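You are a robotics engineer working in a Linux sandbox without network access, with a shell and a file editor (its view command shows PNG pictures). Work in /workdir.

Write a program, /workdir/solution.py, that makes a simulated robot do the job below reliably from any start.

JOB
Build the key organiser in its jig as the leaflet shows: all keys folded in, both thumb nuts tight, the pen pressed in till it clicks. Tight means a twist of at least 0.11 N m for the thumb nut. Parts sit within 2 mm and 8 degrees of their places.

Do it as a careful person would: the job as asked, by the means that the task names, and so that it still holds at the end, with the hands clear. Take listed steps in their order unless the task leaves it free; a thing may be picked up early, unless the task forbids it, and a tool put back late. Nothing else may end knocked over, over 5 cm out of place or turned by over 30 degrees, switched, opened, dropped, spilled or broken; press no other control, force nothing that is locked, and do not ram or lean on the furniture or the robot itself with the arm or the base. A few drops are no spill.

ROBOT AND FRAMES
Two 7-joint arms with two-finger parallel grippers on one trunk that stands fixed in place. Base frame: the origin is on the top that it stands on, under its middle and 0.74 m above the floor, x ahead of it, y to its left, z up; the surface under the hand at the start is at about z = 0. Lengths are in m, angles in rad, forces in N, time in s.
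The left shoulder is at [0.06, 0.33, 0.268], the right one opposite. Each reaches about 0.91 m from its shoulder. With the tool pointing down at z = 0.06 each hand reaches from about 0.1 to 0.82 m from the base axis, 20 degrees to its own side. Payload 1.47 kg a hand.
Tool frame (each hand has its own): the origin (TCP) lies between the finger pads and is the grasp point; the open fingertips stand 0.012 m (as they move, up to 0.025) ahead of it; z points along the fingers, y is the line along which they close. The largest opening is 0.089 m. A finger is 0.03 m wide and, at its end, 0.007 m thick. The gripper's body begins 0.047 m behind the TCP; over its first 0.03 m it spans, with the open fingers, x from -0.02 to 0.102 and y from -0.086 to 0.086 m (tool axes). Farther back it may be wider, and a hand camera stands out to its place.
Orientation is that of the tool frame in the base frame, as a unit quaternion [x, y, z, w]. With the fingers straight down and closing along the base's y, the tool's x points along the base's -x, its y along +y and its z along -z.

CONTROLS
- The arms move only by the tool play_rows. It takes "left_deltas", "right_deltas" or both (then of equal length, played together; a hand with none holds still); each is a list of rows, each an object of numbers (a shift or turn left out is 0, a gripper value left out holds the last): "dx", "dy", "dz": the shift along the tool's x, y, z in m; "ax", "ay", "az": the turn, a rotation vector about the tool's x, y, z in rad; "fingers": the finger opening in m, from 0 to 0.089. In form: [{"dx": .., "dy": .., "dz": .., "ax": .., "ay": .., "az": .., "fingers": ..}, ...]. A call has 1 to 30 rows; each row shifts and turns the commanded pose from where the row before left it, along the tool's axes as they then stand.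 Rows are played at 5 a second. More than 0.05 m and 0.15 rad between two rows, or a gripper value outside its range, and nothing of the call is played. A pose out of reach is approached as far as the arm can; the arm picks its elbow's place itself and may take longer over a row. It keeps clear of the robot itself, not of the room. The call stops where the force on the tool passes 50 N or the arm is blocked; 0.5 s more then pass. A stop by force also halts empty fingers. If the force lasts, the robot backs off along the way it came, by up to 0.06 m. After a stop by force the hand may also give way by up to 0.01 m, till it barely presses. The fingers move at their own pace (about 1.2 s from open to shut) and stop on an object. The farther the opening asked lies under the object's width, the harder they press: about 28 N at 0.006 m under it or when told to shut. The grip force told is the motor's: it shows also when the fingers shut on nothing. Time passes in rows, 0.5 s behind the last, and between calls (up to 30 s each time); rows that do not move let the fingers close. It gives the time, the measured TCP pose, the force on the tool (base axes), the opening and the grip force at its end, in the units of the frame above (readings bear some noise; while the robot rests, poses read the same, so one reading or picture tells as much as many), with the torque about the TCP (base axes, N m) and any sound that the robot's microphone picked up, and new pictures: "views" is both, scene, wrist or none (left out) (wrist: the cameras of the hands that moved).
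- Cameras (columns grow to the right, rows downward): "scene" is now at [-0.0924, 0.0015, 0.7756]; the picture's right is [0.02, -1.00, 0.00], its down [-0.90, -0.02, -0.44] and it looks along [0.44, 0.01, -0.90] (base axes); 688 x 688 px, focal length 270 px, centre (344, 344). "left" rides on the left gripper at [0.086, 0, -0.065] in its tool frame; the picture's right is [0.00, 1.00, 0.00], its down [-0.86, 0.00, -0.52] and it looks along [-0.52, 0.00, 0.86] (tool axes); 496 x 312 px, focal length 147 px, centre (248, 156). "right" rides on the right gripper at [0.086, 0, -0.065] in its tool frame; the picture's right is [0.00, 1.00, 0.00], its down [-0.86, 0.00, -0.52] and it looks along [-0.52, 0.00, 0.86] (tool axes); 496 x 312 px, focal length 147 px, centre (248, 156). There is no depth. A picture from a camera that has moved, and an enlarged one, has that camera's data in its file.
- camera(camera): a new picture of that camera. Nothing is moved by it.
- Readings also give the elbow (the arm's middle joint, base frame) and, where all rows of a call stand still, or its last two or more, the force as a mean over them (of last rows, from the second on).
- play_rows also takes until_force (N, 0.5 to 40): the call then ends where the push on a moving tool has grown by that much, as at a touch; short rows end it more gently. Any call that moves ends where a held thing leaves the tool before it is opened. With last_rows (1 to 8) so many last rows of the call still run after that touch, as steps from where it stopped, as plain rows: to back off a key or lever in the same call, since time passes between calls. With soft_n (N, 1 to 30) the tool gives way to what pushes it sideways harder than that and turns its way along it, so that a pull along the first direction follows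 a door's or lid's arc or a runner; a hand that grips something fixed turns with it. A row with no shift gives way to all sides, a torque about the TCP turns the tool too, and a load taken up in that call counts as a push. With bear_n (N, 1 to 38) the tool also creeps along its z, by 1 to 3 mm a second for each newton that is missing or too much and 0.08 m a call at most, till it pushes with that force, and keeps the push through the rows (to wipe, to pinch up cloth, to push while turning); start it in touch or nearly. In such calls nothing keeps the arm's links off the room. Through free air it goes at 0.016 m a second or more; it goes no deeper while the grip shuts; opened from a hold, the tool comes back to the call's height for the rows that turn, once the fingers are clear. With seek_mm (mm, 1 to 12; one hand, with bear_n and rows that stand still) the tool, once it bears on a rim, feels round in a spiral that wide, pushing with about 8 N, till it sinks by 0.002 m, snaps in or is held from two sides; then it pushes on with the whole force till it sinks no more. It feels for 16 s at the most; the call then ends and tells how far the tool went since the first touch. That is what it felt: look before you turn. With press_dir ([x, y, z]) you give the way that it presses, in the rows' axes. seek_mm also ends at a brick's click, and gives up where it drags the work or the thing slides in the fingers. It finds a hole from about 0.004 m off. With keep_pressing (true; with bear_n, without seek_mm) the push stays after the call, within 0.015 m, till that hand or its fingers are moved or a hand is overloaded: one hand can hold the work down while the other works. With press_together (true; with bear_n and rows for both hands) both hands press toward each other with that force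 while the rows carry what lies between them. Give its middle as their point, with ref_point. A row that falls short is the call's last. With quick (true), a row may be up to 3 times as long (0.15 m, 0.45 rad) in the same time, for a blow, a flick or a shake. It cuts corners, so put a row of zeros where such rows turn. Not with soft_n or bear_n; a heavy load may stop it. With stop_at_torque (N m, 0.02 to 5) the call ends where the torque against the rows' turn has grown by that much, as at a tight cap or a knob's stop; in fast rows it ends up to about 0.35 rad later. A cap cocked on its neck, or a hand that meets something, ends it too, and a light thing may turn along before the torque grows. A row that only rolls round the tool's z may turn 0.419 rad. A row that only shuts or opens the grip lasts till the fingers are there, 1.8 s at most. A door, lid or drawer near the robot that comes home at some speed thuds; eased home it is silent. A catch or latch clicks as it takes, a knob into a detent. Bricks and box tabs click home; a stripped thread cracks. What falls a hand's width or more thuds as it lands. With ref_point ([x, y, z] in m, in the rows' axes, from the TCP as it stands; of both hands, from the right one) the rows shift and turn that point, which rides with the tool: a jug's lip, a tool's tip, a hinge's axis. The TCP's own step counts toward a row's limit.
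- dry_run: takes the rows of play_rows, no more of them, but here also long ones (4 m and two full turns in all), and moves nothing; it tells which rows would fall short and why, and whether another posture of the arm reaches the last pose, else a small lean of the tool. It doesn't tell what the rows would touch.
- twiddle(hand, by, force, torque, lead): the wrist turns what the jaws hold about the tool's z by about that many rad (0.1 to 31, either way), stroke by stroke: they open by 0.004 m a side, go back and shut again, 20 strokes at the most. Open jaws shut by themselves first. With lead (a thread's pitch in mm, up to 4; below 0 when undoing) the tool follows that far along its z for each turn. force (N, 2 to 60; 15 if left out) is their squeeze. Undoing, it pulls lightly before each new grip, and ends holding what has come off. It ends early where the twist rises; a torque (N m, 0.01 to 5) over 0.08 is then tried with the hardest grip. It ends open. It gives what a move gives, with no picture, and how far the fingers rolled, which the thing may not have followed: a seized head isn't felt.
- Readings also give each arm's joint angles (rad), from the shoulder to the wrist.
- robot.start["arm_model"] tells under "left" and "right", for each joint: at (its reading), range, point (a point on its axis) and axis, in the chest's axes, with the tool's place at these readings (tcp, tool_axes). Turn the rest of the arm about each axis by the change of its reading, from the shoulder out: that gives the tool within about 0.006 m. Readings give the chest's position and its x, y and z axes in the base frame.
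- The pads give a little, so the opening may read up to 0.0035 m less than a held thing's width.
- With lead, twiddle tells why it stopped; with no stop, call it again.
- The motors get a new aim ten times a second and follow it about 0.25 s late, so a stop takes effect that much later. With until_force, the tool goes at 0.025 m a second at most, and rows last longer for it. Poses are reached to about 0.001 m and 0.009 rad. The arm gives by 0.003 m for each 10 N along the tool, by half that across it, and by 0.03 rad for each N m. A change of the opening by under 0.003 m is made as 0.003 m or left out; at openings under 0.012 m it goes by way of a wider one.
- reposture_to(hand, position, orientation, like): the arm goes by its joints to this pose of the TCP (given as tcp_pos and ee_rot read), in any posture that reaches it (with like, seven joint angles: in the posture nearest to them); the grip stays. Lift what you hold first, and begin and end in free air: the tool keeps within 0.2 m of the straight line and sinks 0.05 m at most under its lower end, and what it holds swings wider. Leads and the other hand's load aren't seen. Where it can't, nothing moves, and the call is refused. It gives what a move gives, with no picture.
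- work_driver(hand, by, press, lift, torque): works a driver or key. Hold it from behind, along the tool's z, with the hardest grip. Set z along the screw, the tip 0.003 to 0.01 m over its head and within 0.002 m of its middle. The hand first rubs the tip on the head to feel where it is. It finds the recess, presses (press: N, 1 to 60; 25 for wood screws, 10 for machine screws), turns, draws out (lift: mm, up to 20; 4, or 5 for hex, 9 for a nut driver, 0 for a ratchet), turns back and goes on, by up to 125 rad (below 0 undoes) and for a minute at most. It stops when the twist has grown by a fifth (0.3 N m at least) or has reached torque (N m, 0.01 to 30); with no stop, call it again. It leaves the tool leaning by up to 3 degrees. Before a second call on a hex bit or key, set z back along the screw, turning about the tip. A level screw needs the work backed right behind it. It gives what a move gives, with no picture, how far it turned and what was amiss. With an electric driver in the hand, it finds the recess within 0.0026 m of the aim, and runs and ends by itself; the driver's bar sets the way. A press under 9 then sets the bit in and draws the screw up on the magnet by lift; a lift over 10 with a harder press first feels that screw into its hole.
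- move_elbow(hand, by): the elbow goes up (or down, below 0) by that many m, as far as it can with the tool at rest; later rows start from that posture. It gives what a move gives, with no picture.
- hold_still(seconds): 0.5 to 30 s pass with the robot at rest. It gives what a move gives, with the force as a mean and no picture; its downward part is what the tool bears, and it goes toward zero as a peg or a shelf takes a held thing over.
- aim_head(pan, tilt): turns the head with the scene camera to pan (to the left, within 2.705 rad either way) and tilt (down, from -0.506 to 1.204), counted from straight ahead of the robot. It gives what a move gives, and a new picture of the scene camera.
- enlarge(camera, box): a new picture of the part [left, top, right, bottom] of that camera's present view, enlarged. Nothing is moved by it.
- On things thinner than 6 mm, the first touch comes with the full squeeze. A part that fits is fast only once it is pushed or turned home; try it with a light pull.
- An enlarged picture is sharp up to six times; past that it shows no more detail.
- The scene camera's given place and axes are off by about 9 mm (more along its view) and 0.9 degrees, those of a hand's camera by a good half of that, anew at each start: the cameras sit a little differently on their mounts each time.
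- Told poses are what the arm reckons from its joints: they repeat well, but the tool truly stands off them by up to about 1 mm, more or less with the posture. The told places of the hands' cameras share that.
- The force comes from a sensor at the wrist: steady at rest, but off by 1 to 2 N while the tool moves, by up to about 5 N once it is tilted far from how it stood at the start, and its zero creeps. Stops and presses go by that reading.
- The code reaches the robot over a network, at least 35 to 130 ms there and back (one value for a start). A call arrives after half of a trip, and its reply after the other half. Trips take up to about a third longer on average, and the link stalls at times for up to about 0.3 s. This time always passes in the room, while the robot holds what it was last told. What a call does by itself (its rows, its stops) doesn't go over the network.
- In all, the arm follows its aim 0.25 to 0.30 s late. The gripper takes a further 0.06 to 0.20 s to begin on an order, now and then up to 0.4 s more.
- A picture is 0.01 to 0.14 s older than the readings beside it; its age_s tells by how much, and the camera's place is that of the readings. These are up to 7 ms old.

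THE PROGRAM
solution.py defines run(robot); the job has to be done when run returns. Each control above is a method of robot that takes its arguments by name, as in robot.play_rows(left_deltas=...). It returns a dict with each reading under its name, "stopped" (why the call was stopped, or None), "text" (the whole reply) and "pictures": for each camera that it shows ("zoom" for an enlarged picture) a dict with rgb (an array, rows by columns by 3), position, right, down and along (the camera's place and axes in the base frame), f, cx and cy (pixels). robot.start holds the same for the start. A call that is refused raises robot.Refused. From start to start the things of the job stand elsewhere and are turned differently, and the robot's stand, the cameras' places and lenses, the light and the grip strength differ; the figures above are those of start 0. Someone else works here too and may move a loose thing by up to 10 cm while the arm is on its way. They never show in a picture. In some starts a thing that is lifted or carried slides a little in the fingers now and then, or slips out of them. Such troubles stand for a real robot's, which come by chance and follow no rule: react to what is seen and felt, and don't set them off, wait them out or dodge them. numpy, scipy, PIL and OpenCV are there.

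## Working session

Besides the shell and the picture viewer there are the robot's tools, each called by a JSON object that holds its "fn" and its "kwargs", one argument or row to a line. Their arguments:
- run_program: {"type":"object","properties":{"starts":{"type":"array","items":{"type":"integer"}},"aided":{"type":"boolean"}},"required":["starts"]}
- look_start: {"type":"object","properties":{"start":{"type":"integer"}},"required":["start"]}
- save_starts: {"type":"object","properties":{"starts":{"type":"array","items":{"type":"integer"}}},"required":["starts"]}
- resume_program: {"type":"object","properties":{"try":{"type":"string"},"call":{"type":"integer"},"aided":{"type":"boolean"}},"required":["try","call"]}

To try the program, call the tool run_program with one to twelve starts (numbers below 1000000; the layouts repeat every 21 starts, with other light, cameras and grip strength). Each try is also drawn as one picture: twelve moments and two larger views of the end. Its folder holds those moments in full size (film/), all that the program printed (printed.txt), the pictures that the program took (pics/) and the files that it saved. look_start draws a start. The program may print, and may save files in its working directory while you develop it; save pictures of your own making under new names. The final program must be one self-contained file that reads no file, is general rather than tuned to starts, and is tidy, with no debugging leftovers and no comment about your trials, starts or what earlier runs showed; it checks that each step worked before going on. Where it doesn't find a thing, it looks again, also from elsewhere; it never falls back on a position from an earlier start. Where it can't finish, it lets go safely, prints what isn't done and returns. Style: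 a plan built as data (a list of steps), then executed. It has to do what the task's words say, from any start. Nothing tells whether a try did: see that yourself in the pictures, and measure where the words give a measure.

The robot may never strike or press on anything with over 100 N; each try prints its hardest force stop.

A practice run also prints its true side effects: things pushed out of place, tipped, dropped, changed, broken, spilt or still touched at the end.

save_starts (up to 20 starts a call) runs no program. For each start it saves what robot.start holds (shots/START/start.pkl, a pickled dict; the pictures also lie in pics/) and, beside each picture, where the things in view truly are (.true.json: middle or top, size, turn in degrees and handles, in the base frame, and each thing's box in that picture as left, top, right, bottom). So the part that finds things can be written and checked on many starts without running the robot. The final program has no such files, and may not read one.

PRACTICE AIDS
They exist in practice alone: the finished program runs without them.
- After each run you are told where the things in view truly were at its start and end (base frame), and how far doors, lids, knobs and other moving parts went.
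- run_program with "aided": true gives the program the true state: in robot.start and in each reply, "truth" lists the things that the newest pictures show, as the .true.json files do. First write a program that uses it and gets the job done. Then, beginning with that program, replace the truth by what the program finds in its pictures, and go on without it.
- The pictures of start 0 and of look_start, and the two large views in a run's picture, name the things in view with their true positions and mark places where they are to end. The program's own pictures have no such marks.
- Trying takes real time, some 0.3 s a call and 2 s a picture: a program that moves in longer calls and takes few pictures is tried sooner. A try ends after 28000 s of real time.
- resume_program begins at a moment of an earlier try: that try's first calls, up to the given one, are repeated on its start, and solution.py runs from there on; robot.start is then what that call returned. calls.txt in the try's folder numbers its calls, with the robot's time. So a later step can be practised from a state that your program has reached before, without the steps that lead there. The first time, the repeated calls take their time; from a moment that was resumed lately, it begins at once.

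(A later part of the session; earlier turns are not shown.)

```bash
cd /workdir; cat src/j_job.py
```

```text
# ---------------------------------------------------------------- the work

TIGHT, FIRM = 0.16, 0.22
PRESSES = 24, 30, 36
FOLDED = 4 * DEG
ATTEMPTS = 14


class Builder:
    """Fetches the parts and puts them in their places."""

    def __init__(self, robot, plan):
        self.arms = []
        self.arms += [Arm(robot, name, self.arms) for name in ("left", "right")]
        self.mover = Mover(self.arms)
        self.scene = Scene(self.arms, self.mover, [step.kind for step in plan if step.seat is not None])

    def do(self, step):
        """Does a step, trying again where something goes amiss, and tells if it is done."""
        self.mover.failures = []
        for _ in range(ATTEMPTS):
            try:
                step.method(self, step)
                return True
            except Dropped as dropped:
                print(dropped)
                self.scene.lose(dropped.thing)
            except Trouble as trouble:
                print(trouble)
                self.mover.shun_newest()
                for arm in self.arms:
                    if arm.held:
                        arm.held.misses += 1
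        return False

    def seats(self, step):
        """The equal poses of a step's part in its place."""
        return [self.scene.base @ step.seat @ spin for spin in step.kind.turns]

    # ---- getting a part into a hand

    def fetch(self, step):
        """Gets the step's part into a hand in a hold that lets it go to its place: that arm."""
        for _ in range(6):
            arm = next((arm for arm in self.arms if arm.held), None) or self.pick(self.scene.find(step.kind), step)
            if arm.held.use == LAY or arm.held.misses > 1:
                self.lay_down(arm)
            elif arm.held.use == PASS:
                self.hand_over(arm)
            else:
                return arm
        raise Trouble(f"the {step.kind.name} could not be brought into a good hold")

    def pick(self, thing, step):
        """Looks at a thing from near and takes it: the arm that holds it."""
        arm = chosen = None
        thorough = False
        for looks in range(6):
            options = options_for(thing, self.scene.solids(thing), thorough)
            option = chosen and self.at_hand(arm, chosen, options, fussy=looks < 2)
            if option:
                self.take(arm, thing, option)
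                return arm
            try:
                arm, chosen = self.go_over(options[:400 if thorough else 70], step)
            except Trouble as trouble:
                if thorough:
                    self.scene.doubt(thing)
                    raise Trouble(f"the {thing.kind.name} cannot be taken: {trouble}") from None
                thorough, chosen = True, None
                continue
            if abs(arm.gap - chosen.hold.opening) > 3 * MM:
                arm.grip(chosen.hold.opening)
            self.scene.confirm(arm, thing)
        raise Trouble(f"the {thing.kind.name} looks different each time")

    def at_hand(self, arm, chosen, options, fussy):
        """The best option that the hand, brought here for the chosen one, can take from where it is, if it is good enough."""
        leeway, dearer = ((20 * MM, 16 * DEG), 1) if fussy else ((30 * MM, 25 * DEG), 4)
        for option in options:
            if fussy and (chosen.use not in (option.use, LAY) or min(option.cost, chosen.cost) > options[0].cost + 3):
                continue
            if (option.cost < chosen.cost + dearer and np.less(apart(option.tool, chosen.tool), leeway).all()
                    and self.mover.can_reach(arm, option.tool)):
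                return option
        return None

    def go_over(self, options, step):
        """Brings a hand above the best of the options that it can carry through: the arm and the option."""
        if not options:
            raise Trouble("there is no room for the fingers")
        costs = np.array([[option.cost for option in options]] * 2)
        direct = [index for index, option in enumerate(options) if option.use == FIT]
        seats = self.seats(step)[::1 + len(step.kind.turns) // 5]
        for arm, row in zip(self.arms, costs):
            if direct:
                ends = np.array([[seat @ options[index].hold.tool] for index in direct for seat in seats])
                row[direct] += self.mover.postures(arm, ends)[1].reshape(len(direct), -1).min(1)
        stranded = [options[index]._replace(use=LAY) for index in direct]
        costs = np.c_[costs, np.array([[option.cost + 5 for option in stranded]] * 2)]
        options = options + stranded
        chains = [[hoisted(option.tool @ slid(z=-40 * MM)), option.tool @ slid(z=-14 * MM), option.tool] for option in options]
        arm, index = self.mover.go_to_best(chains, costs)
        return arm, options[index]

    def take(self, arm, thing, option):
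        """Closes the hand on a thing and lifts it."""
        arm.reach(option.tool @ slid(z=-12 * MM), gap=option.hold.opening)
        try:
            self.close_on(arm, thing, option)
        except Trouble:
            self.scene.lose(thing)
            raise
        self.scene.loose.remove(thing)
        arm.held = thing
        if not self.scene.is_threaded(thing):
            arm.move(shifted(arm.aim, 12 * MM * Z), stride=6 * MM)
            self.mover.rise(arm)

    def close_on(self, arm, thing, option):
        """Feels the last of the way to a hold and shuts the fingers; where that fails, draws back."""
        hold, back = option.hold, option.tool @ slid(z=-25 * MM)
        if arm.feel(option.tool @ slid(z=option.on_floor * 3 * MM), 3) and (inverse(arm.tool) @ option.tool)[2, 3] > 3 * MM:
            arm.move(back)
            raise Trouble(f"the fingers met something on their way to the {thing.kind.name}")
        if option.on_floor and bite(hold) < 2.5 * MM:
            arm.bear(4, gap=0)
        else:
            arm.grip(0)
        if not (0.4 * hold.width if hold.use == LAY else hold.width - 4.5 * MM) < arm.gap < hold.width + 2.5 * MM:
            arm.grip(hold.opening)
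            arm.move(back)
            raise Trouble(f"the fingers did not close on the {thing.kind.name} as they should")
        thing.grip, thing.hold, thing.use, thing.misses = inverse(arm.tool) @ thing.frame, hold, option.use, 0
        thing.grip[1, 3] -= (thing.grip @ hold.tool)[1, 3]

    def sight_held(self, arm, view):
        """Renews the grip of the thing in the hand from a picture."""
        thing = arm.held
        merit, grip = gripped(thing.shape, thing.grip, thing.hold.face.mean(0), view.seen_from(view.tool))
        if merit < 0.3:
            raise Trouble(f"the {thing.kind.name} does not sit in the fingers as it should")
        thing.grip, thing.frame = grip, view.tool @ grip

    def lay_down(self, arm):
        """Sets the thing in the hand down on a free spot of the table, as upright as may be."""
        thing, width = arm.held, arm.held.hold.width
        frame, _ = laid(thing.shape, inverse(thing.grip), width)
        reach = np.linalg.norm(thing.shape.points - thing.shape.middle, axis=1).max()
        spots = np.array([(x, y, 10 * MM) for x in np.arange(0.2, 0.42, 0.02) for y in np.arange(-0.5, 0.5, 0.02)])
        solids = self.scene.solids() + [(each.shape, each.frame) for each in self.mover.standing]
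        room = np.min([shape.distance(apply(inverse(where), spots)) for shape, where in solids], axis=0) - reach
        prices = 6 * shortfall(room, 55 * MM) + 3 * np.linalg.norm(spots - (0.33, arm.chain.shoulder[1] / 4, 0), axis=1)
        chains, costs = [], []
        for index in np.argsort(prices)[:12:2]:
            for yaw in np.arange(12) * 30 * DEG:
                place = level(spots[index] * (1, 1, 0), yaw) @ shifted(frame, -apply(frame, thing.shape.middle) * (1, 1, 0))
                tool = place @ inverse(thing.grip)
                chains.append([hoisted(tool, thing), shifted(tool, 8 * MM * Z), tool])
                room = clearances(hand(width, width + SPARE), [shifted(tool, 3 * MM * Z)], solids)[0]
                costs.append(prices[index] + 50 * shortfall(room, 2 * MM))
        _, index = self.mover.go_to_best(chains, costs, [arm])
        arm.move(chains[index][1])
        arm.feel(shifted(chains[index][2], -4 * MM * Z), 2.5)
        arm.let_go(width + SPARE)
        arm.move(arm.aim @ slid(z=-20 * MM))
        self.mover.rise(arm)
        if tilt_of(thing.frame) < 40 * DEG:
            thing.frame = righted(thing.frame)
        thing.frame = thing.kind.tidy(shifted(thing.frame, -Z * apply(thing.frame, thing.shape.points)[:, 2].min()))
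        self.scene.loose.append(thing)

    def hand_over(self, giver):
        """Passes the thing in the air to the other hand, which takes it as it must be held."""
        thing, taker = giver.held, giver.other
        first = thing.hold._replace(tool=inverse(thing.grip))
        meetings = [(frame, hold) for hold in second_holds(thing.kind, first)[:6]
                    for frame in meeting_poses(first.tool, hold.tool, -np.sign(giver.chain.shoulder[1]))]
        if not meetings:
            thing.use = LAY
            return
        takes = np.array([[frame @ hold.tool @ slid(z=-back * MM) for back in (90, 0)] for frame, hold in meetings])
        postures, costs = self.mover.postures(taker, takes)
        costs += [hold_cost(hold) + max(tool[2, 2], 0) for (_, hold), tool in zip(meetings, takes[:, 1])]
        _, index = self.mover.go_to_best([[frame @ first.tool] for frame, _ in meetings], costs, [giver])
        hold = meetings[index][1]
        self.mover.travel(taker, takes[index, 0], postures[index], beside=True)
        taker.grip(hold.opening)
        views, others = [], giver.screens(giver.tool, giver.gap)
        for aside, back in ((25 * MM, 75 * MM), (0, 35 * MM)):
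            taker.reach(thing.frame @ hold.tool @ slid(0, aside, -back))
            views.append(taker.snap(box_round(thing.shape, thing.frame, 6 * MM), 5))
        merit, frame = tracked(thing.shape, thing.frame, views, NEARLY * 0.6, others)
        frame = aligned(thing.kind, frame if merit > 0.3 else thing.frame, views, others)
        taken = Thing(thing.kind, refine(thing.shape, frame, views, (1.5, 0.8, 0.6), others, thing.frame, KNOWN))
        taker.reach(taken.frame @ hold.tool @ slid(z=-14 * MM))
        self.close_on(taker, taken, Option(0, FIT, hold, taken.frame @ hold.tool, False))
        giver.let_go(first.width + SPARE)
        taker.held = taken
        giver.move(giver.aim @ slid(z=-80 * MM))
        taker.move(taker.aim @ slid(z=-40 * MM))

    # ---- putting a part in its place

    def present(self, arm, step):
        """Holds the part beside and above its place and sees both in one picture: the tool's pose for that place."""
        thing, scene = arm.held, self.scene
        for _ in range(3):
            chains, costs = [], []
            for seat in self.seats(step):
                goal = seat @ inverse(thing.grip)
                above = hoisted(shifted(goal, (step.entry + 16) * MM * Z), thing)
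                hidden, tool = min((self.hindrance(arm, above @ slid(x * MM, y * MM)) + math.hypot(x, y) / 150, (x, y))
                                   for x in (0, -20, -40) for y in (0, 25, -25, 36, -36))
                chains.append([hoisted(above @ slid(*np.array(tool) * MM), thing), shifted(goal, step.entry * MM * Z), goal])
                costs.append(hidden)
            self.mover.go_to_best(chains, costs, [arm])
            view = arm.snap(np.vstack([box_round(JIG, scene.jig.frame, 2 * MM), box_round(thing.shape, thing.frame, 4 * MM)]), 4)
            self.sight_held(arm, view)
            if scene.sight_jig(view):
                return self.goal_for(arm, step)
            print("the jig is not where it was")
            scene.find_jig()
        raise Trouble("the jig cannot be made out from near")

    def hindrance(self, arm, tool):
        """The share of the posts' tops that the camera would not see from this pose."""
        points = apply(self.scene.base, POSTS.skin[POSTS.skin[:, 2] > 22 * MM][::3])
        return 3 * (1 - arm.sight(tool).shows(points, [(arm.held.shape, tool @ arm.held.grip)], 15).mean())

    def goal_for(self, arm, step):
        thing = arm.held
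        seat = min(self.seats(step), key=lambda each: apart(each, thing.frame)[1])
        if thing.kind.round:
            seat = pose(seat[:3, 3], righted(thing.frame)[:3, :3])
        return seat @ inverse(thing.grip)

    def lower(self, arm, step, force):
        """Lowers the part into its place till it touches: how far above its seat it then is, in mm."""
        goal = self.present(arm, step)
        arm.reach(shifted(goal, (step.entry + 13) * MM * Z))
        arm.feel(shifted(goal, -2.5 * MM * Z), force)
        return self.height(arm, step)

    def height(self, arm, step):
        return (arm.held.frame[2, 3] - self.seats(step)[0][2, 3]) / MM

    def release(self, arm):
        """Opens the hand and draws it back."""
        thing = arm.let_go(arm.held.hold.width + 10 * MM)
        self.draw_back(arm)
        return thing

    def draw_back(self, arm):
        arm.move(arm.tool @ slid(z=-12 * MM), hoisted(arm.tool @ slid(z=-45 * MM)))

    def snap_jig(self, arm):
        return arm.snap(box_round(JIG, self.scene.jig.frame, 2 * MM), 4)

    def inspect(self, arm, step, thing):
        """Books a part as built if a picture, or else two from different sides, show it in its place."""
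        scene, views = self.scene, []
        scene.book(thing, min(self.seats(step), key=lambda each: apart(each, thing.frame)[1]))
        for _ in range(2):
            arm = self.look_down_at(thing.centre, yaw_of(arm.tool)) if views else arm
            views.append(self.snap_jig(arm))
            scene.sight_jig(views[-1])
            if scene.is_seated(thing, views[-1]):
                return
        seen = recognise(thing.kind, thing.frame, views, ROUGHLY, scene.screens(thing))
        if seen.merit < CONFIRMED or not any(lies_at(seen, seat) for seat in self.seats(step)):
            scene.unbook(thing, seen)
            raise Trouble(f"the {thing.kind.name} does not lie as it should")

    def look_down_at(self, place, unlike=0.0):
        yaws = np.arange(12) * 30 * DEG
        goals = [[down_at(np.r_[place[:2], 0.11], yaw)] for yaw in yaws]
        return self.mover.go_to_best(goals, 2 - 2 * np.cos(yaws - unlike))[0]

    def drop_in(self, step):
        """For the post scale, which goes into the pocket as far as the fingers let it and sinks the rest."""
        arm = self.fetch(step)
        if self.lower(arm, step, 3) > step.entry - 0.55 and arm.held.misses:
            arm.bear(6, seek_mm=2)
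        if self.height(arm, step) > step.entry - 0.55:
            arm.move(shifted(arm.aim, 10 * MM * Z))
            raise Trouble("the post scale caught on the pocket's rim")
        self.inspect(arm, step, self.release(arm))

    def slide_on(self, step):
        """For parts that go down over the posts; one that lands on a post's top feels round for it.

        The hand eases off before it opens, so that the fingers drag nothing along."""
        arm = self.fetch(step)
        thing, firm = arm.held, bite(arm.held.hold) > 2.5 * MM
        early = self.lower(arm, step, 5 if firm else 2.5) - step.entry
        if early > -4 and firm:
            arm.bear(6, seek_mm=3)
        if self.height(arm, step) > step.entry - 4:
            thing.grip = inverse(arm.tool) @ shifted(thing.frame, -np.clip(early + 0.4, -2.5, 2.5) * MM * Z)
            arm.move(shifted(arm.aim, 10 * MM * Z))
            raise Trouble(f"the {step.kind.name} missed the post")
        arm.move(shifted(arm.tool, 1.5 * MM * Z))
        self.inspect(arm, step, self.release(arm))

    def fold_in(self, step):
        """Looks at the keys that lie on top; one that stands out is swung in, and the look is then repeated."""
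        scene = self.scene
        view = self.snap_jig(self.look_down_at(scene.jig.centre))
        if not scene.sight_jig(view):
            scene.find_jig()
            raise Trouble("the jig was not where it had been")
        for key in (thing for thing in scene.built if thing.kind is step.kind):
            angle = scene.swing_of(key, view)
            if abs(angle) > FOLDED:
                self.swing_in(key, angle)
                raise Trouble(f"a {key.kind.name} stood out by {abs(angle) / DEG:.0f} degrees")

    def swing_in(self, key, angle):
        """Sets the open fingers astride the blade of a key that stands out at this angle, and pushes it round its post."""
        angles = np.linspace(angle, -math.copysign(PLAY_ASTRIDE, angle), 5)
        arcs = np.array([[spun(Z, each) @ tool for each in angles] for tool in ASTRIDE_BLADE])
        arm, index = self.mover.go_to_best([[hoisted(arc[0]), arc[0], arc[-1]] for arc in key.frame @ arcs])
        self.scene.sight_jig(self.snap_jig(arm))
        arc = key.frame @ arcs[index]
        arm.reach(shifted(arc[0], 8 * MM * Z), gap=GAP_ASTRIDE)
        arm.feel(shifted(arc[0], -2 * MM * Z), 2)
        arm.bear(2)
        arm.move(*(shifted(tool, Z * (arm.aim[2, 3] - tool[2, 3])) for tool in arc), until_force=15)
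        self.draw_back(arm)

    def screw_on(self, step):
        """Sets a nut on its post, turns it down till it is tight, and makes sure of that with a firmer twist."""
        arm = self.fetch(step)
        if not self.scene.is_threaded(arm.held):
            if self.lower(arm, step, 3) > step.entry - 1:
                arm.bear(6, seek_mm=2)
            else:
                arm.bear(4)
        place = self.goal_for(arm, step)[:3, 3] + 1.5 * MM * Z
        nut, arm.held = arm.held, None
        for _ in range(6):
            tight = arm.twiddle(31, TIGHT) and (arm.twiddle(1, FIRM) or arm.twiddle(1, TIGHT))
            if tight or arm.gap < nut.hold.width + 4 * MM:
                break
            arm.move(pose(place, righted(arm.aim @ FINGERS_DOWN)[:3, :3]) @ FINGERS_DOWN)
        self.draw_back(arm)
        if not tight:
            raise Dropped(nut)
        self.inspect(arm, step, nut)

    def press_in(self, step):
        """Presses the pen into its slot till it clicks: by its tab, and failing that with shut fingers."""
        arm = self.fetch(step)
        arm.clicked = False
        if self.lower(arm, step, 3) > step.entry + 4:
            arm.move(shifted(arm.aim, 10 * MM * Z))
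            raise Trouble("the pen came down on a nut")
        arm.bear(PRESSES[0], seek_mm=3)
        pen = self.release(arm)
        if not arm.clicked:
            self.inspect(arm, step, pen)
            if not self.push_home(pen):
                self.scene.unbook(pen, Thing(A_PEN, pen.frame, SURE))
                raise Trouble("the pen did not click")

    def push_home(self, pen):
        """Presses on the tab of the pen in its slot, ever harder, and tells if it clicked."""
        tools = [pen.frame @ spin @ slid(z=TAB_TOP * MM + fingertip(0)) @ FINGERS_DOWN for spin in pen.kind.turns]
        arm, index = self.mover.go_to_best([[hoisted(tool), tool] for tool in tools])
        arm.clicked = False
        arm.grip(0)
        arm.reach(shifted(tools[index], 8 * MM * Z))
        arm.feel(shifted(tools[index], -2 * MM * Z), 2)
        for force in PRESSES:
            if not arm.clicked:
                arm.bear(force)
        self.draw_back(arm)
        return arm.clicked

    def finish(self):
        """Sets down what is still held and takes both hands clear."""
        for arm in self.arms:
            try:
                if arm.held:
                    self.lay_down(arm)
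                arm.move(shifted(arm.aim, Z * max(0.15 - arm.aim[2, 3], 0.001)))
            except (Trouble, Dropped) as trouble:
                print(trouble)


# ---------------------------------------------------------------- the plan

Step = namedtuple("Step", "words kind seat entry method")


def seat_at(post, height):
    """A pose on the post scale, in mm: on one of its posts with x pointing inward, or (post 0) in its middle."""
    return level(np.array([post * POST_AT, 0, height]) * MM, math.pi * (post > 0))


def over_posts(words, kind, height, posts=(0,)):
    return [Step(words, kind, seat_at(post, height), POST_TOP - height, Builder.slide_on) for post in posts]


PLAN = [
    Step("lay the post scale in the jig's pocket", A_POST_SCALE, seat_at(0, 0), 4.6, Builder.drop_in),
    *over_posts("put a brass key on its post", A_BRASS_KEY, 6.8, (1, -1)),
    Step("have both brass keys folded in", A_BRASS_KEY, None, None, Builder.fold_in),
    *over_posts("put the liner on the posts", A_LINER, 9.0),
    *over_posts("put a steel key on its post", A_STEEL_KEY, 11.0, (1, -1)),
    *over_posts("put a spacer ring on its post", A_RING, 13.2, (1, -1)),
    Step("have both steel keys folded in", A_STEEL_KEY, None, None, Builder.fold_in),
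    *over_posts("put the pen scale on the posts, slot up", A_PEN_SCALE, 16.2),
    *[Step("screw a thumb nut on tight", A_NUT, seat_at(post, 30.2), 7.8, Builder.screw_on) for post in (1, -1)],
    Step("press the pen in till it clicks", A_PEN, seat_at(0, 22.7), 4.5, Builder.press_in),
]


def run(robot):
    builder, left = Builder(robot, PLAN), list(PLAN)
    try:
        builder.scene.survey()
        while left and builder.do(left[0]):
            print("done:", left.pop(0).words)
    except Trouble as trouble:
        print(trouble)
    builder.finish()
    for step in left:
        print("NOT DONE:", step.words)
```

```bash
cd /workdir; cat src/h_scene.py src/i_holds.py
```

```text
# ---------------------------------------------------------------- what stands where

FIELD = 0.17
BRASS_SET = (A_POST_SCALE, A_BRASS_KEY, A_LINER, A_RING)
STEEL_SET = (A_STEEL_KEY, A_PEN_SCALE, A_NUT, A_PEN)
BASE_IN_JIG = slid(z=13.4 * MM)
JIG_SEEN = 0.48


def span(a, b):
    return np.linalg.norm(np.subtract(a[:2], b[:2]))


def box_round(shape, frame, margin):
    low, high = shape.points.min(0) - margin, shape.points.max(0) + margin
    return apply(frame, list(itertools.product(*zip(low, high))))


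def lies_at(thing, seat):
    offset = offset_of(thing.frame, seat)
    tilt, yaw = tilt_of(thing.frame), abs(offset[5])
    straight = tilt < 14 * DEG if thing.kind.round else tilt < 7 * DEG and yaw < 5 * DEG
    return straight and np.linalg.norm(offset[:2]) < 2 * MM and -4.5 * MM < offset[2] < 3 * MM


class Scene:
    """Finds the fixtures and the parts with the hands' cameras and keeps track of them."""

    def __init__(self, arms, mover, kinds):
        self.arms, self.mover = arms, mover
        self.wanted = Counter(kinds)
        self.jig = self.base = None
        self.boards, self.loose, self.built, self.ghosts = [], [], [], []
        self.homes, self.hints = {}, {}

    def solids(self, but=None):
        """Everything on the table that is known, as shapes with their frames."""
        things = [self.jig] + self.boards + self.built + [each for each in self.loose if each.merit > 1.6]
        return [(thing.shape, thing.frame) for thing in things if thing is not but] + [(FOOT, arm.foot) for arm in self.arms]

    def screens(self, but=None):
        """The parts that may hide another one."""
        held = [arm.held for arm in self.arms if arm.held]
        things = self.built + held + [each for each in self.loose if each.merit > LIKELY]
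        return [(thing.shape, thing.frame) for thing in things if thing is not but]

    def unsink(self, thing):
        """Raises a thing whose fitted pose reaches a little into the table, a board or the jig."""
        slabs = [(BOARD, board.frame) for board in self.boards] + [(JIG, self.jig.frame)]
        lifts = np.arange(0, 3.5, 0.2)[:, None, None] * MM * Z
        points = apply(thing.frame, thing.shape.skin) + lifts
        rooms = [points[..., 2]] + [shape.distance(apply(inverse(frame), points)) for shape, frame in slabs]
        for room in (np.min(rooms, axis=0), rooms[0]):
            free = np.flatnonzero(room.min(1) > -0.2 * MM)
            if len(free):
                thing.frame = shifted(thing.frame, lifts[free[0], 0])
                return

    def survey(self):
        """Finds the fixtures, measures both cameras' mounts and takes stock of the parts."""
        self.find_fixtures()
        views = []
        for arm, board in zip(self.arms, self.boards):
            views.append(self.views_of(board.centre, [arm]))
            self.calibrate(arm, board, views[-1])
        liners = [max([thing.merit for thing in spot(A_LINER, pair, board.centre, FIELD)], default=0)
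                  for board, pair in zip(self.boards, views)]
        for index, (board, pair) in enumerate(zip(self.boards, views)):
            brass = index == np.argmax(liners)
            board.shape, kinds = (BRASS_BOARD, BRASS_SET) if brass else (STEEL_BOARD, STEEL_SET)
            self.homes.update(dict.fromkeys(kinds, board))
            self.take_stock(board.centre, kinds, pair)

    def overviews(self, x, y, yaw):
        """A wide picture from high up by either hand, the left one at y and the right one opposite."""
        for arm in sorted(self.arms, key=lambda each: -abs(each.tool[1, 3])):
            side = np.sign(arm.chain.shoulder[1])
            self.mover.go_to_best([[down_at((x, side * y, 0.32), side * yaw)]], arms=[arm])
        return [arm.snap(np.array([(ahead, across, 0) for ahead in (-0.2, 3) for across in (-3, 3)]), 2)
                for arm in self.arms]

    def find_fixtures(self):
        for attempt, station in enumerate(((0.33, 0.2, 0), (0.29, 0.3, 0.3), (0.3, 0.17, -0.3))):
            views = self.overviews(*station)
            if attempt == 0:
                for arm, view in zip(self.arms, views):
                    self.calibrate_roughly(arm, view)
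            leaflets = [thing for y in (-0.2, 0.15) for thing in spot_fixtures(A_LEAFLET, views, np.r_[0.55, y, 0], 0.25)]
            self.mover.standing = [thing for thing in sorted(leaflets, key=lambda each: -each.merit)[:1] if thing.merit > 0.55]
            self.boards, jigs = [], []
            for found, kind, least, most in ((self.boards, A_BOARD, 0.7, 2), (jigs, A_JIG, 0.7, 1)):
                for thing in spot_fixtures(kind, views, np.r_[0.32, -0.05, 0], 0.5):
                    clear = all(span(thing.centre, each.centre) > 0.13 for each in self.boards + self.mover.standing)
                    if clear and thing.merit > least and len(found) < most:
                        found.append(thing)
            if jigs and len(self.boards) == 2 and self.mover.standing:
                break
        if not jigs or len(self.boards) < 2:
            raise Trouble("the jig and the two parts boards were not found")
        self.jig = jigs[0]
        self.put_jig(self.jig.frame)
        self.boards.sort(key=lambda board: -board.centre[1])
        self.mover.sides = [self.boards[1].centre[1] - 0.34, self.boards[0].centre[1] + 0.34]

    def calibrate_roughly(self, arm, overview):
        """Places the camera by how it sees the fingers."""
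        shape = fingers(arm.gap)
        view = arm.snap(apply(arm.tool, shape.edges[:, :3]))
        view.screens, slack = [], np.array([7 * MM] * 3 + [0.3 * DEG] * 3)
        seen = search(shape, black, [view.tool], [view], slack)
        seen = refine(shape, seen, [view], (4, 3, 2, 1.2, 0.8, 0.6), prior=view.tool, slack=slack)
        arm.remount(inverse(seen) @ view.tool, [view, overview])
        arm.finger_view = view, shape

    def calibrate(self, arm, board, views):
        """Places the camera so that it sees the fingers where they are and the board alike from two sides."""
        board.frame = max([board] + spot_fixtures(A_BOARD, views, board.centre, 0.08), key=lambda each: each.merit
                          + (each is not board)).frame
        close, shape = arm.finger_view
        for _ in range(2):
            sightings = [(close, shape, refine(shape, close.tool, [close], (1.5, 0.8, 0.6)), True)]
            for view in views:
                frame = search(BOARD, grey, [board.frame], [view], np.array([4 * MM] * 3 + [DEG] * 3), (3, 1.8, 1.2), 120)
                frame = refine(BOARD, frame, [view], (1.5, 0.8, 0.6))
                if support(BOARD, frame, [view]) > 0.6 and span(frame[:3, 3], board.frame[:3, 3]) < 10 * MM:
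                    sightings.append((view, BOARD, frame, False))
            arm.remount(calibration(sightings), views + [close])
        frame = refine(BOARD, board.frame, views, (3, 1.5, 0.8, 0.6), slack=FLAT)
        board.frame = on_table(frame) @ spun(Z, math.pi * (frame[0, 1] < 0))

    def views_of(self, centre, arms=None):
        """Pictures of the field round centre from two sides."""
        yaws, views = np.arange(12) * 30 * DEG, []
        goals = [[down_at(np.r_[centre[:2], 0.235] - 0.01 * turn(Z, yaw)[:, 0], yaw)] for yaw in yaws]
        costs = behind = 9.0 * (centre[0] - 0.11 * np.cos(yaws) > 0.5)
        for _ in range(2):
            arm, index = self.mover.go_to_best(goals, costs, arms)
            likeness_of_yaw = np.cos(yaws - yaws[index])
            costs = behind + 9 * (likeness_of_yaw > 0.1) + 0.5 * likeness_of_yaw
            views.append(arm.snap(np.c_[circle(FIELD) + centre[:2], np.zeros(24)], 3))
        return views

    def take_stock(self, centre, kinds, views):
        """Renews what is known of the things of these kinds in the field round centre."""
        kinds = [kind for kind in kinds if self.wanted[kind]]
        kept = [thing for thing in self.loose if thing.kind not in kinds or span(thing.centre, centre) > FIELD]
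        built = [(thing.shape, thing.frame) for thing in self.built]
        found = [thing for kind in kinds for thing in spot(kind, views, centre, FIELD, built)]
        if self.built and span(centre, self.jig.centre) < FIELD:
            top = max(thing.frame[2, 3] for thing in self.built[:9]) + 4 * MM
            found += [thing for kind in kinds for thing in spot(kind, views, self.jig.centre, 70 * MM, built, top)]
        found = [thing for thing in found if thing.merit > POSSIBLE and self.doubts(thing) < 3
                 and self.has_room(thing) and not self.is_print(thing, views)]
        self.loose = []
        for thing in sorted(kept + found, key=lambda each: -each.merit - 0.3 * (each in kept)):
            rivals = [each for each in self.loose + self.built
                      if thing.merit < LIKELY or each.shape is thing.shape or each.kind.paint is thing.kind.paint]
            rivals += [each for each in self.ghosts if each.kind is thing.kind and thing.merit < LIKELY]
            if (sum(each.kind is thing.kind for each in self.loose) < self.wanted[thing.kind]
                    and all(thing.overlaps(each) < 0.6 for each in rivals)):
                self.unsink(thing)
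                self.loose.append(thing)

    def has_room(self, thing):
        """Whether a loose thing can lie where it seems to: not within the jig or the work, nor where its like is built."""
        lifted, points = Thing(thing.kind, shifted(thing.frame, MM * Z)), apply(thing.frame, thing.shape.skin)
        buried = any(UNDER_LINER.distance(apply(inverse(each.frame), points)).min() < 0
                     for each in self.built if each.kind is A_LINER)
        sunk = sum(lifted.overlaps(each, -MM) for each in self.built + [self.jig]) >= 0.2
        return not (buried or sunk or self.is_built(thing))

    def is_built(self, thing):
        return any(thing.overlaps(each, 6 * MM) > 0.8 for each in self.built if each.kind is thing.kind)

    def is_print(self, thing, views):
        """Whether a thing is seen against the leaflet, which bears pictures of all the parts."""
        behind = [(view.on_level(view.project(thing.centre[None])[0], MM), view.camera[:3, 3]) for view in views]
        return any(LEAFLET.hides(apply(inverse(leaflet.frame), point), apply(inverse(leaflet.frame), eye))[0]
                   for leaflet in self.mover.standing for point, eye in behind)

    def places_to_look(self, first):
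        """Some places, then the whole table in the order of its distance from the first of them."""
        ys = np.arange(self.mover.sides[0] + 0.2, self.mover.sides[1] - 0.1, 0.2)
        return first + sorted((np.array([x, y, 0]) for x in (0.2, 0.38) for y in ys), key=lambda at: span(at, first[0]))

    def find(self, kind):
        """A loose thing of this kind; where none is known well, the hands look for one."""
        home = self.homes[kind]
        first = [self.hints.pop(kind)] if kind in self.hints else []
        least = np.inf if first else LIKELY
        for place in self.places_to_look(first + [home.centre]):
            things = [thing for thing in self.loose if thing.kind is kind and thing.merit > least]
            if things:
                return max(things, key=self.appeal)
            least = POSSIBLE
            kinds = [each for each in self.homes if self.homes[each] is home] if span(place, home.centre) < 0.12 else [kind]
            try:
                self.take_stock(place, kinds, self.views_of(place))
            except Trouble as trouble:
                print(f"could not look round {place[:2].round(2)}: {trouble}")
        self.ghosts = []
        raise Trouble(f"no {kind.name} is to be seen")

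    def appeal(self, thing):
        """Of like things, one is preferred that is seen well, lies on top, is near the jig and has given no trouble."""
        return min(thing.merit, 2) + 10 * thing.centre[2] - span(thing.centre, self.jig.centre) - self.doubts(thing)

    def doubts(self, thing):
        """How often a thing of this kind was doubted at this spot."""
        return sum(span(thing.centre, each.centre) < 10 * MM for each in self.ghosts if each.kind is thing.kind)

    def lose(self, thing):
        """Notes that a thing is no longer where it was, so that it is sought round there."""
        self.loose = [each for each in self.loose if each is not thing]
        self.hints[thing.kind] = thing.centre

    def doubt(self, thing):
        """Notes that a thing may have been a mistake, so that a faint likeness there is passed over."""
        self.ghosts.append(thing)
        self.lose(thing)

    def book(self, thing, frame):
        """Counts a part as built, at this pose."""
        thing.seat, thing.frame = inverse(self.base) @ frame, frame
        self.built.append(thing)
        self.wanted[thing.kind] -= 1

    def unbook(self, thing, seen):
        """Counts a part as loose again: as it was seen, if that is sure."""
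        self.built.remove(thing)
        self.wanted[thing.kind] += 1
        if seen.merit > LIKELY and self.has_room(seen):
            self.loose.append(seen)
        else:
            self.lose(thing)

    def is_threaded(self, thing):
        """Whether a thing is a nut that sits on a post, and so may not be lifted."""
        x, y, z = apply(inverse(self.base), thing.centre) / MM if thing.kind is A_NUT else (0, 0, 0)
        return math.hypot(abs(x) - POST_AT, y) < 3 and z < POST_TOP + 7 and tilt_of(thing.frame) < 15 * DEG

    def confirm(self, arm, thing):
        """Renews a loose thing's pose from two close pictures, the second one taken from a little aside."""
        here, points = arm.aim, box_round(thing.shape, thing.frame, 7 * MM)
        views = [arm.snap(points, 5)]
        self.mover.step_aside(arm)
        views.append(arm.snap(points, 5))
        arm.move(here)
        seen = confirmed(thing, views, self.screens(thing))
        if seen.merit < CONFIRMED or self.is_built(seen):
            self.doubt(thing)
            raise Trouble(f"the {thing.kind.name} is not where it was seen")
        thing.frame, thing.merit = seen.frame, seen.merit
        self.unsink(thing)

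    def sight_jig(self, view):
        """Renews the poses of the jig, the posts and all that is built from a close picture, if it shows them."""
        before, spread = (self.jig.frame, self.base), np.array([6 * MM, 6 * MM, MM, 0, 0, 3 * DEG])
        sought = search(JIG, grey, [self.jig.frame], [view], spread, (3, 1.8, 1, 0.6))
        fits = [self.fit_jig(start, view) for start in (self.jig.frame, sought)]
        merit, *poses = fits[int(fits[1][0] > fits[0][0] + 0.02)]
        self.jig.frame, base = poses if merit > JIG_SEEN else before
        self.put_base(base)
        return merit > JIG_SEEN

    def fit_jig(self, start, view):
        """The support and the poses of the jig and of the work in it, as they fit near start."""
        self.put_jig(start)
        frame = refine(JIG, start, [view], (5, 3, 2, 1.2, 0.8, 0.6), self.screens(), on_table(start), FLAT)
        self.put_jig(frame)
        merit = support(JIG, frame, [view], self.screens())
        if not self.built:
            return merit, frame, self.base
        kind, marks = (A_POST_SCALE, POSTS) if self.wanted[A_NUT] else (A_PEN_SCALE, SLOT)
        guide = next(each for each in self.built if each.kind is kind)
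        slack = np.array([0.6 * MM, 0.6 * MM, 0.2 * MM, 0.1 * DEG, 0.1 * DEG, 0.6 * DEG])
        seen = refine(marks, guide.frame, [view], (4, 2.5, 1.5, 0.8, 0.6), self.screens(guide), slack=slack)
        return (2 * merit + support(marks, seen, [view], self.screens(guide))) / 3, frame, seen @ inverse(guide.seat)

    def is_seated(self, thing, view):
        """Whether the picture shows a built part where it belongs."""
        kind, seat, others = thing.kind, thing.frame, self.screens(thing)
        loose = np.array([0.7 * MM, 0.7 * MM, 3 * MM, 4 * DEG, 4 * DEG, 10 * DEG])
        starts = [(seat, loose * (0.7, 0.7, 0.2, 0.2, 0.2, 0.3)), (seat, loose),
                  (search(kind.shape, kind.paint, [seat], [view], loose), loose)]
        frames = [aligned(kind, refine(kind.shape, start, [view], (4, 2.5, 1.5, 0.8, 0.6), others, seat, slack), [view], others)
                  for start, slack in starts]
        merits = np.array([support(kind.shape, frame, [view], others) for frame in frames])
        best = np.argmax(merits + (0.12, 0.05, 0))
        if kind.hallmark and kind.hallmark(frames[best], [view], others) < 0.2:
            return False
        return (merits[best] > 0.3 and likeness(kind, frames[best], [view], others) > 0.75
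                and lies_at(Thing(kind, frames[best]), seat))

    def swing_of(self, key, view):
        """The angle by which the picture shows a built key to be turned about its post."""
        others, slack = self.screens(key), np.array([0.4 * MM] * 3 + [0.2 * DEG] * 2 + [2 * DEG])
        fits = [refine(KEY, key.frame @ spun(Z, angle * DEG), [view], (4, 2.5, 1.5, 0.8, 0.6), others, slack=slack)
                for angle in range(-60, 61, 3)]
        merits = [support(KEY, fit, [view], others) for fit in fits]
        if max(merits) < 0.3:
            raise Trouble(f"a {key.kind.name} cannot be made out on its post")
        return yaw_of(inverse(key.frame) @ fits[np.argmax(merits)])

    def put_jig(self, frame):
        self.jig.frame = frame
        self.put_base(frame @ BASE_IN_JIG)

    def put_base(self, frame):
        self.base = frame
        for thing in self.built:
            thing.frame = frame @ thing.seat

    def find_jig(self):
        """Looks for a jig that is no longer where it was."""
        for place in self.places_to_look([self.jig.centre]):
            try:
                jigs = spot_fixtures(A_JIG, self.views_of(place), place, FIELD)
            except Trouble:
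                continue
            if jigs and jigs[0].merit > 0.8:
                frame = max((jigs[0].frame @ spin for spin in A_JIG.turns), key=lambda each: each[:3, 0] @ self.jig.frame[:3, 0])
                return self.put_jig(frame)
        raise Trouble("the jig is not to be seen")


# ---------------------------------------------------------------- ways to hold the parts

FIT, PASS, LAY = "goes to its place", "is passed to the other hand", "is laid down elsewhere"
Hold = namedtuple("Hold", "tool width opening face cost use")
Option = namedtuple("Option", "cost use hold tool on_floor")
MOST_LEAN, LAYING_LEANS = 52 * DEG, (38, 25, 12, 0)
LEAST_BITE, SPARE = 1.3 * MM, 13 * MM
ACROSS, ALONG, ROUND = attitudes([0, 180]), attitudes([90, 270]), attitudes(range(0, 360, 30))
OVERTURNED = attitudes([0, 180], (180, 0))
LEANS, ANY_LEAN = (0, 15, -15, 26, -26, 36, -36), range(-180, 180, 10)
SLIDES = (0, 4, -4, 7, -7, 9, -9, 11, -11, 13, -13)


@lru_cache(maxsize=None)
def hand(width, opening):
    """The room that the hand takes while its fingers close from opening to width."""
    shape = Shape()
    for side in (1, -1):
        for half, inner, outer, end, radius in ((16, 0.5, 6.9, 0, 3.6), (8, 6.9, 13.9, -6.4, 7.9)):
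            outline = [*oblong(2 * half, 90, radius, y=end - 45, steps=3)[:8], (half, end - 45), (-half, end - 45)]
            shape.solid([(x, side * (gap / MM / 2 + y), fingertip(gap) / MM + z)
                         for gap in (width, opening) for y in (inner, outer) for x, z in outline])
    return shape.join(linkage(opening), np.eye(4)).join(BULK, np.eye(4))


def bite(hold):
    """How far within the pads' edges the held face reaches."""
    x, _, z = apply(inverse(hold.tool), hold.face).T
    run = np.array([x[-2] - x[0], z[-2] - z[0]])
    slant = np.abs(unit(run)).sum() if np.linalg.norm(run) > 3 * MM else 1
    return slant * np.minimum(15 * MM - np.abs(x), fingertip(hold.width) - 1.5 * MM - z).max()


def holds(width, at, patch, ways, depth, leans=LEANS, slides=SLIDES, cost=0.0, floor=None, use=PASS):
    """Holds on two faces that lie width apart, all in mm and degrees.

    The faces' patch is so long and high round the point at. Each way turns the tool about that point, a lean turns
    it about the line of closing, a slide shifts it sideways, and the fingertips pass the point by depth at most.
    Holds with a floor, a height that the fingers end above, are those in which the thing can go to its place."""
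    tip, result = fingertip(width * MM), []
    face = np.array([(u, 0, v) for u in np.linspace(-0.5, 0.5, 41) for v in (-0.5, 0.5)]) * np.insert(patch, 1, 0) * MM
    ends = np.array([(x, 0, z) for x, z in oblong(32, 20, 3.6, y=tip / MM - 10)]) * MM
    for way, lean, slide in itertools.product(ways, leans, slides):
        frame = pose(np.array(at) * MM, way)
        tool = frame @ FINGERS_DOWN @ spun(Y, lean * DEG) @ slid(slide * MM, 0, depth * MM - tip)
        price = cost + abs(slide) / 25
        if floor is not None:
            tool = shifted(tool, Z * max(floor * MM - apply(tool, ends)[:, 2].min(), 0))
            price += abs(lean) / 35
        result.append(Hold(tool, width * MM, width * MM + SPARE, apply(frame, face), price, use if floor is None else FIT))
    return [hold for hold in result if bite(hold) > LEAST_BITE]


def plate_holds(height, depth, ways=ACROSS, **options):
    return [hold for x in (0, 14, -14, 28, -28, 42, -42)
            for hold in holds(26, (x, 0, height), (12, 2), ways, depth, slides=(0, 10, -10), cost=abs(x) / 60, **options)]


def rough_holds(thing):
    """Holds on a thing's outermost points wherever two of them face each other: good enough to lay it elsewhere."""
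    result = []
    for yaw, lean in itertools.product(range(0, 360, 15), (0, 22, -22, 40, -40)):
        frame = inverse(thing.frame) @ down_at(thing.centre, yaw * DEG) @ spun(Y, lean * DEG)
        points = apply(inverse(frame), thing.shape.edges[:, :3])
        for x in np.arange(points[:, 0].min() - 11 * MM, points[:, 0].max() + 12 * MM, 4 * MM):
            between = points[np.abs(points[:, 0] - x) < 16 * MM]
            low, high = between[:, 1].min(), between[:, 1].max()
            one, other = (between[np.abs(between[:, 1] - side) < 0.6 * MM] for side in (low, high))
            width = max(round((high - low) / MM), 2) * MM
            skews = np.linalg.norm((one[:, None] - other)[..., ::2], axis=-1) / width
            depths = np.maximum(one[:, None, 2], other[:, 2])
            i, j = np.unravel_index(np.argmin(skews + depths / (8 * MM)), skews.shape)
            touch = np.array([(one[i, 0] + other[j, 0]) / 2, (low + high) / 2, depths[i, j]])
            if skews[i, j] < 0.75 and width < 70 * MM:
                tool = frame @ slid(x, touch[1], touch[2] + 5 * MM - fingertip(width))
                cost = 1 + 2 * skews[i, j] + np.linalg.norm(touch) / (50 * MM)
                result.append(Hold(tool, width, width + SPARE, apply(frame, [touch, touch]), cost, LAY))
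    return [hold for hold in result if bite(hold) > LEAST_BITE]


def key_holds(ways, **options):
    return (holds(22, (0, 0, 1.1), (6, 2.2), ways, 5.5, **options)
            + holds(7.8, (28, 0, 1.1), (12, 2.2), ways, 4, cost=1.2, **options))


KEY_HOLDS = (key_holds(ACROSS, floor=-4.4) + key_holds(OVERTURNED)
             + holds(54.8, (16.4, -1, 1.1), (1, 2.2), ALONG, 5.5, slides=SLIDES[:7], cost=1.5, floor=-4.4))
GAP_ASTRIDE, PLAY_ASTRIDE = 16 * MM, 6 * DEG
ASTRIDE_BLADE = [pose((31 * MM, 0, fingertip(GAP_ASTRIDE)), way) @ FINGERS_DOWN for way in ACROSS]
HOLDS = {
    A_POST_SCALE: (plate_holds(5, 3, floor=2) + plate_holds(1, 5, OVERTURNED)
                   + [hold for x in (POST_AT, -POST_AT)
                      for hold in holds(5, (x, 0, 24), (2, 4), ROUND, 10, slides=(0,), cost=1.6, floor=8)
                      + holds(5, (x, 0, 22), (2, 4), ALONG, 10, ANY_LEAN, (0, 8, -8), cost=1.6)]),
    A_BRASS_KEY: KEY_HOLDS,
    A_STEEL_KEY: KEY_HOLDS,
    A_LINER: plate_holds(1, 5.5, floor=-4.5),
    A_RING: holds(18, (0, 0, 1.5), (1, 3), ROUND, 5, floor=-3.5),
    A_PEN_SCALE: (plate_holds(7, 7, floor=0) + plate_holds(1, 7, OVERTURNED)
                  + holds(8, (0, 0, 4), (12, 20), attitudes([0, 180], (90, 0), (-90, 0)), 3, cost=1)),
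    A_NUT: (holds(19.6, (0, 0, 3), (1, 2), ROUND, 6, (0,), (0,), floor=-3)
            + holds(19.6, (0, 0, 2), (1, 2), ROUND, 5, ANY_LEAN, (0, 5, -5, 9, -9), use=LAY)
            + holds(12, (0, 0, 0), (6, 6), attitudes(range(0, 360, 90)) @ turn(Y, 90 * DEG) @ turn(Z, 90 * DEG), 4,
                    slides=(0,), cost=2, use=LAY)),
    A_PEN: (holds(6, (0, 0, 8.5), (10, 2), ACROSS, 4, slides=(0, 8, -8), floor=4.5)
            + holds(62, (-1.1, 0, 0), (0, 0), ALONG, 6, ANY_LEAN)),
}


def clearances(shape, tools, solids):
    """The least room between the shape, at each of these poses, and the solids or the table."""
    tools, middle = np.array(tools), np.mean(tools, axis=0)[:3, 3]
    own = shape.points @ tools[:, :3, :3].transpose(0, 2, 1) + tools[:, None, :3, 3]
    room = own[..., 2].min(1)
    for solid, frame in solids:
        points = apply(frame, solid.skin)
        points = points[np.linalg.norm(points - middle, axis=1) < 0.11]
        if len(points):
            local = ((points - tools[:, None, :3, 3]) @ tools[:, :3, :3]).astype(np.float32)
            room = np.min([room, shape.distance(local).min(1), solid.distance(apply(inverse(frame), own)).min(1)], axis=0)
    return room


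def laid(shape, tool, width):
    """The shape's pose on the table, as near upright as a hand at this pose on it can set it down, and a cost.

    That counts the tilt that is left and how far the shape is still to fall because the fingers touch first."""
    choices = []
    for lean in LAYING_LEANS:
        excess = max(math.acos(np.clip(-tool[2, 2], -1, 1)) - lean * DEG, 0)
        frame = spun(unit(np.cross(tool[:3, 2], -Z) + 1e-6 * tool[:3, 1]), excess)
        own = apply(frame, shape.points)[:, 2].min()
        fall = max(own - apply(frame @ tool, hand(width, width).points)[:, 2].min(), 0)
        choices.append((shifted(frame, Z * (fall - own)), (excess / (25 * DEG)) ** 2 / (1 + excess) + fall / (3 * MM)))
    return min(choices, key=lambda choice: choice[1])


def cleared(frame, candidates, solids, spare, wanted=0.0):
    """Those of the holds that keep a bite when drawn up out of the solids, so drawn up, with the room round them."""
    result = []
    for width in sorted({hold.width for hold in candidates}):
        group, shape = [hold for hold in candidates if hold.width == width], hand(width, width + spare)
        for _ in range(5):
            if not group:
                break
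            rooms = clearances(shape, [frame @ hold.tool for hold in group], solids) - wanted
            free = [(hold._replace(opening=width + spare), room) for hold, room in zip(group, rooms) if room > -0.05 * MM]
            if free:
                above = clearances(shape, [shifted(frame @ hold.tool, 3 * MM * Z) for hold, _ in free], solids)
                result += [(hold, room, side_room) for (hold, room), side_room in zip(free, above)]
            group = [hold._replace(tool=shifted(hold.tool, -room * frame[2, :3]))
                     for hold, room in zip(group, rooms) if room <= -0.05 * MM]
            group = [hold for hold in group if bite(hold) > LEAST_BITE]
    return result


def hold_cost(hold):
    return hold.cost + 3 * MM / bite(hold) - 0.5


def second_holds(kind, first):
    """The holds in which the other hand can take over a thing from the first hold, the best first."""
    frame = slid(z=1)
    giver = [(hand(first.width, first.width + SPARE), frame @ first.tool)]
    takes = [hold for hold in HOLDS[kind] if hold.use == FIT and hold.tool[:3, 2] @ first.tool[:3, 2] < 0.4]
    return sorted((hold for hold, _, _ in cleared(frame, takes, giver, SPARE, 3.5 * MM) if bite(hold) > 2.4 * MM), key=hold_cost)


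def options_for(thing, solids, thorough):
    """The holds that can be taken on a thing where it lies, the best of each direction, and what to do after each.

    Unless it is to be thorough, the search ends as soon as there are some good ones."""
    options, best = [], {}
    usable = [hold for hold in HOLDS[thing.kind] if (thing.frame @ hold.tool)[2, 2] < -math.cos(MOST_LEAN)]
    for group in ([hold for hold in usable if hold.use == FIT], [hold for hold in usable if hold.use != FIT], None):
        for spare, extra in ((SPARE, 0), (SPARE / 2, 1)):
            if thorough or sum(option.cost < (2.5 if option.use == FIT else 2) for option in options) < 4:
                for hold, room, side_room in cleared(thing.frame, rough_holds(thing) if group is None else group, solids, spare):
                    tool = thing.frame @ hold.tool
                    cost = (hold_cost(hold) + extra + 2 * shortfall(side_room, 2.4 * MM)
                            + (math.acos(min(-tool[2, 2], 1)) / (50 * DEG)) ** 2)
                    options.append(Option(cost, hold.use, hold, tool, room < 0.8 * MM))
    for option in sorted(options, key=lambda each: each.cost):
        best.setdefault((option.use, tuple(option.hold.tool[:3, :3].round(2).ravel() + 0)), option)
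    return sorted((planned(thing, option) for option in best.values()), key=lambda each: each.cost)


def planned(thing, option):
    """Adds to an option's cost what has to follow it."""
    if option.use == FIT:
        return option
    for hold in second_holds(thing.kind, option.hold)[:1] if option.use == PASS else ():
        return option._replace(cost=option.cost + hold_cost(hold) + 2)
    return option._replace(use=LAY, cost=option.cost + 4 + laid(thing.shape, option.hold.tool, option.hold.width)[1])


def meeting_poses(first, second, side):
    """Poses in the air for a thing on which two tools lie so, with the second one toward that side of the robot."""
    across = unit(first[:3, 2] - second[:3, 2])
    facing = Rotation.align_vectors([side * Y], [across])[0].as_matrix()
    return [pose((x, 0, 0.2), turn(Z, yaw * DEG) @ turn(Y, spin * DEG) @ facing)
            for x in (0.24, 0.32) for yaw in (0, 25, -25) for spin in range(0, 360, 30)]
```

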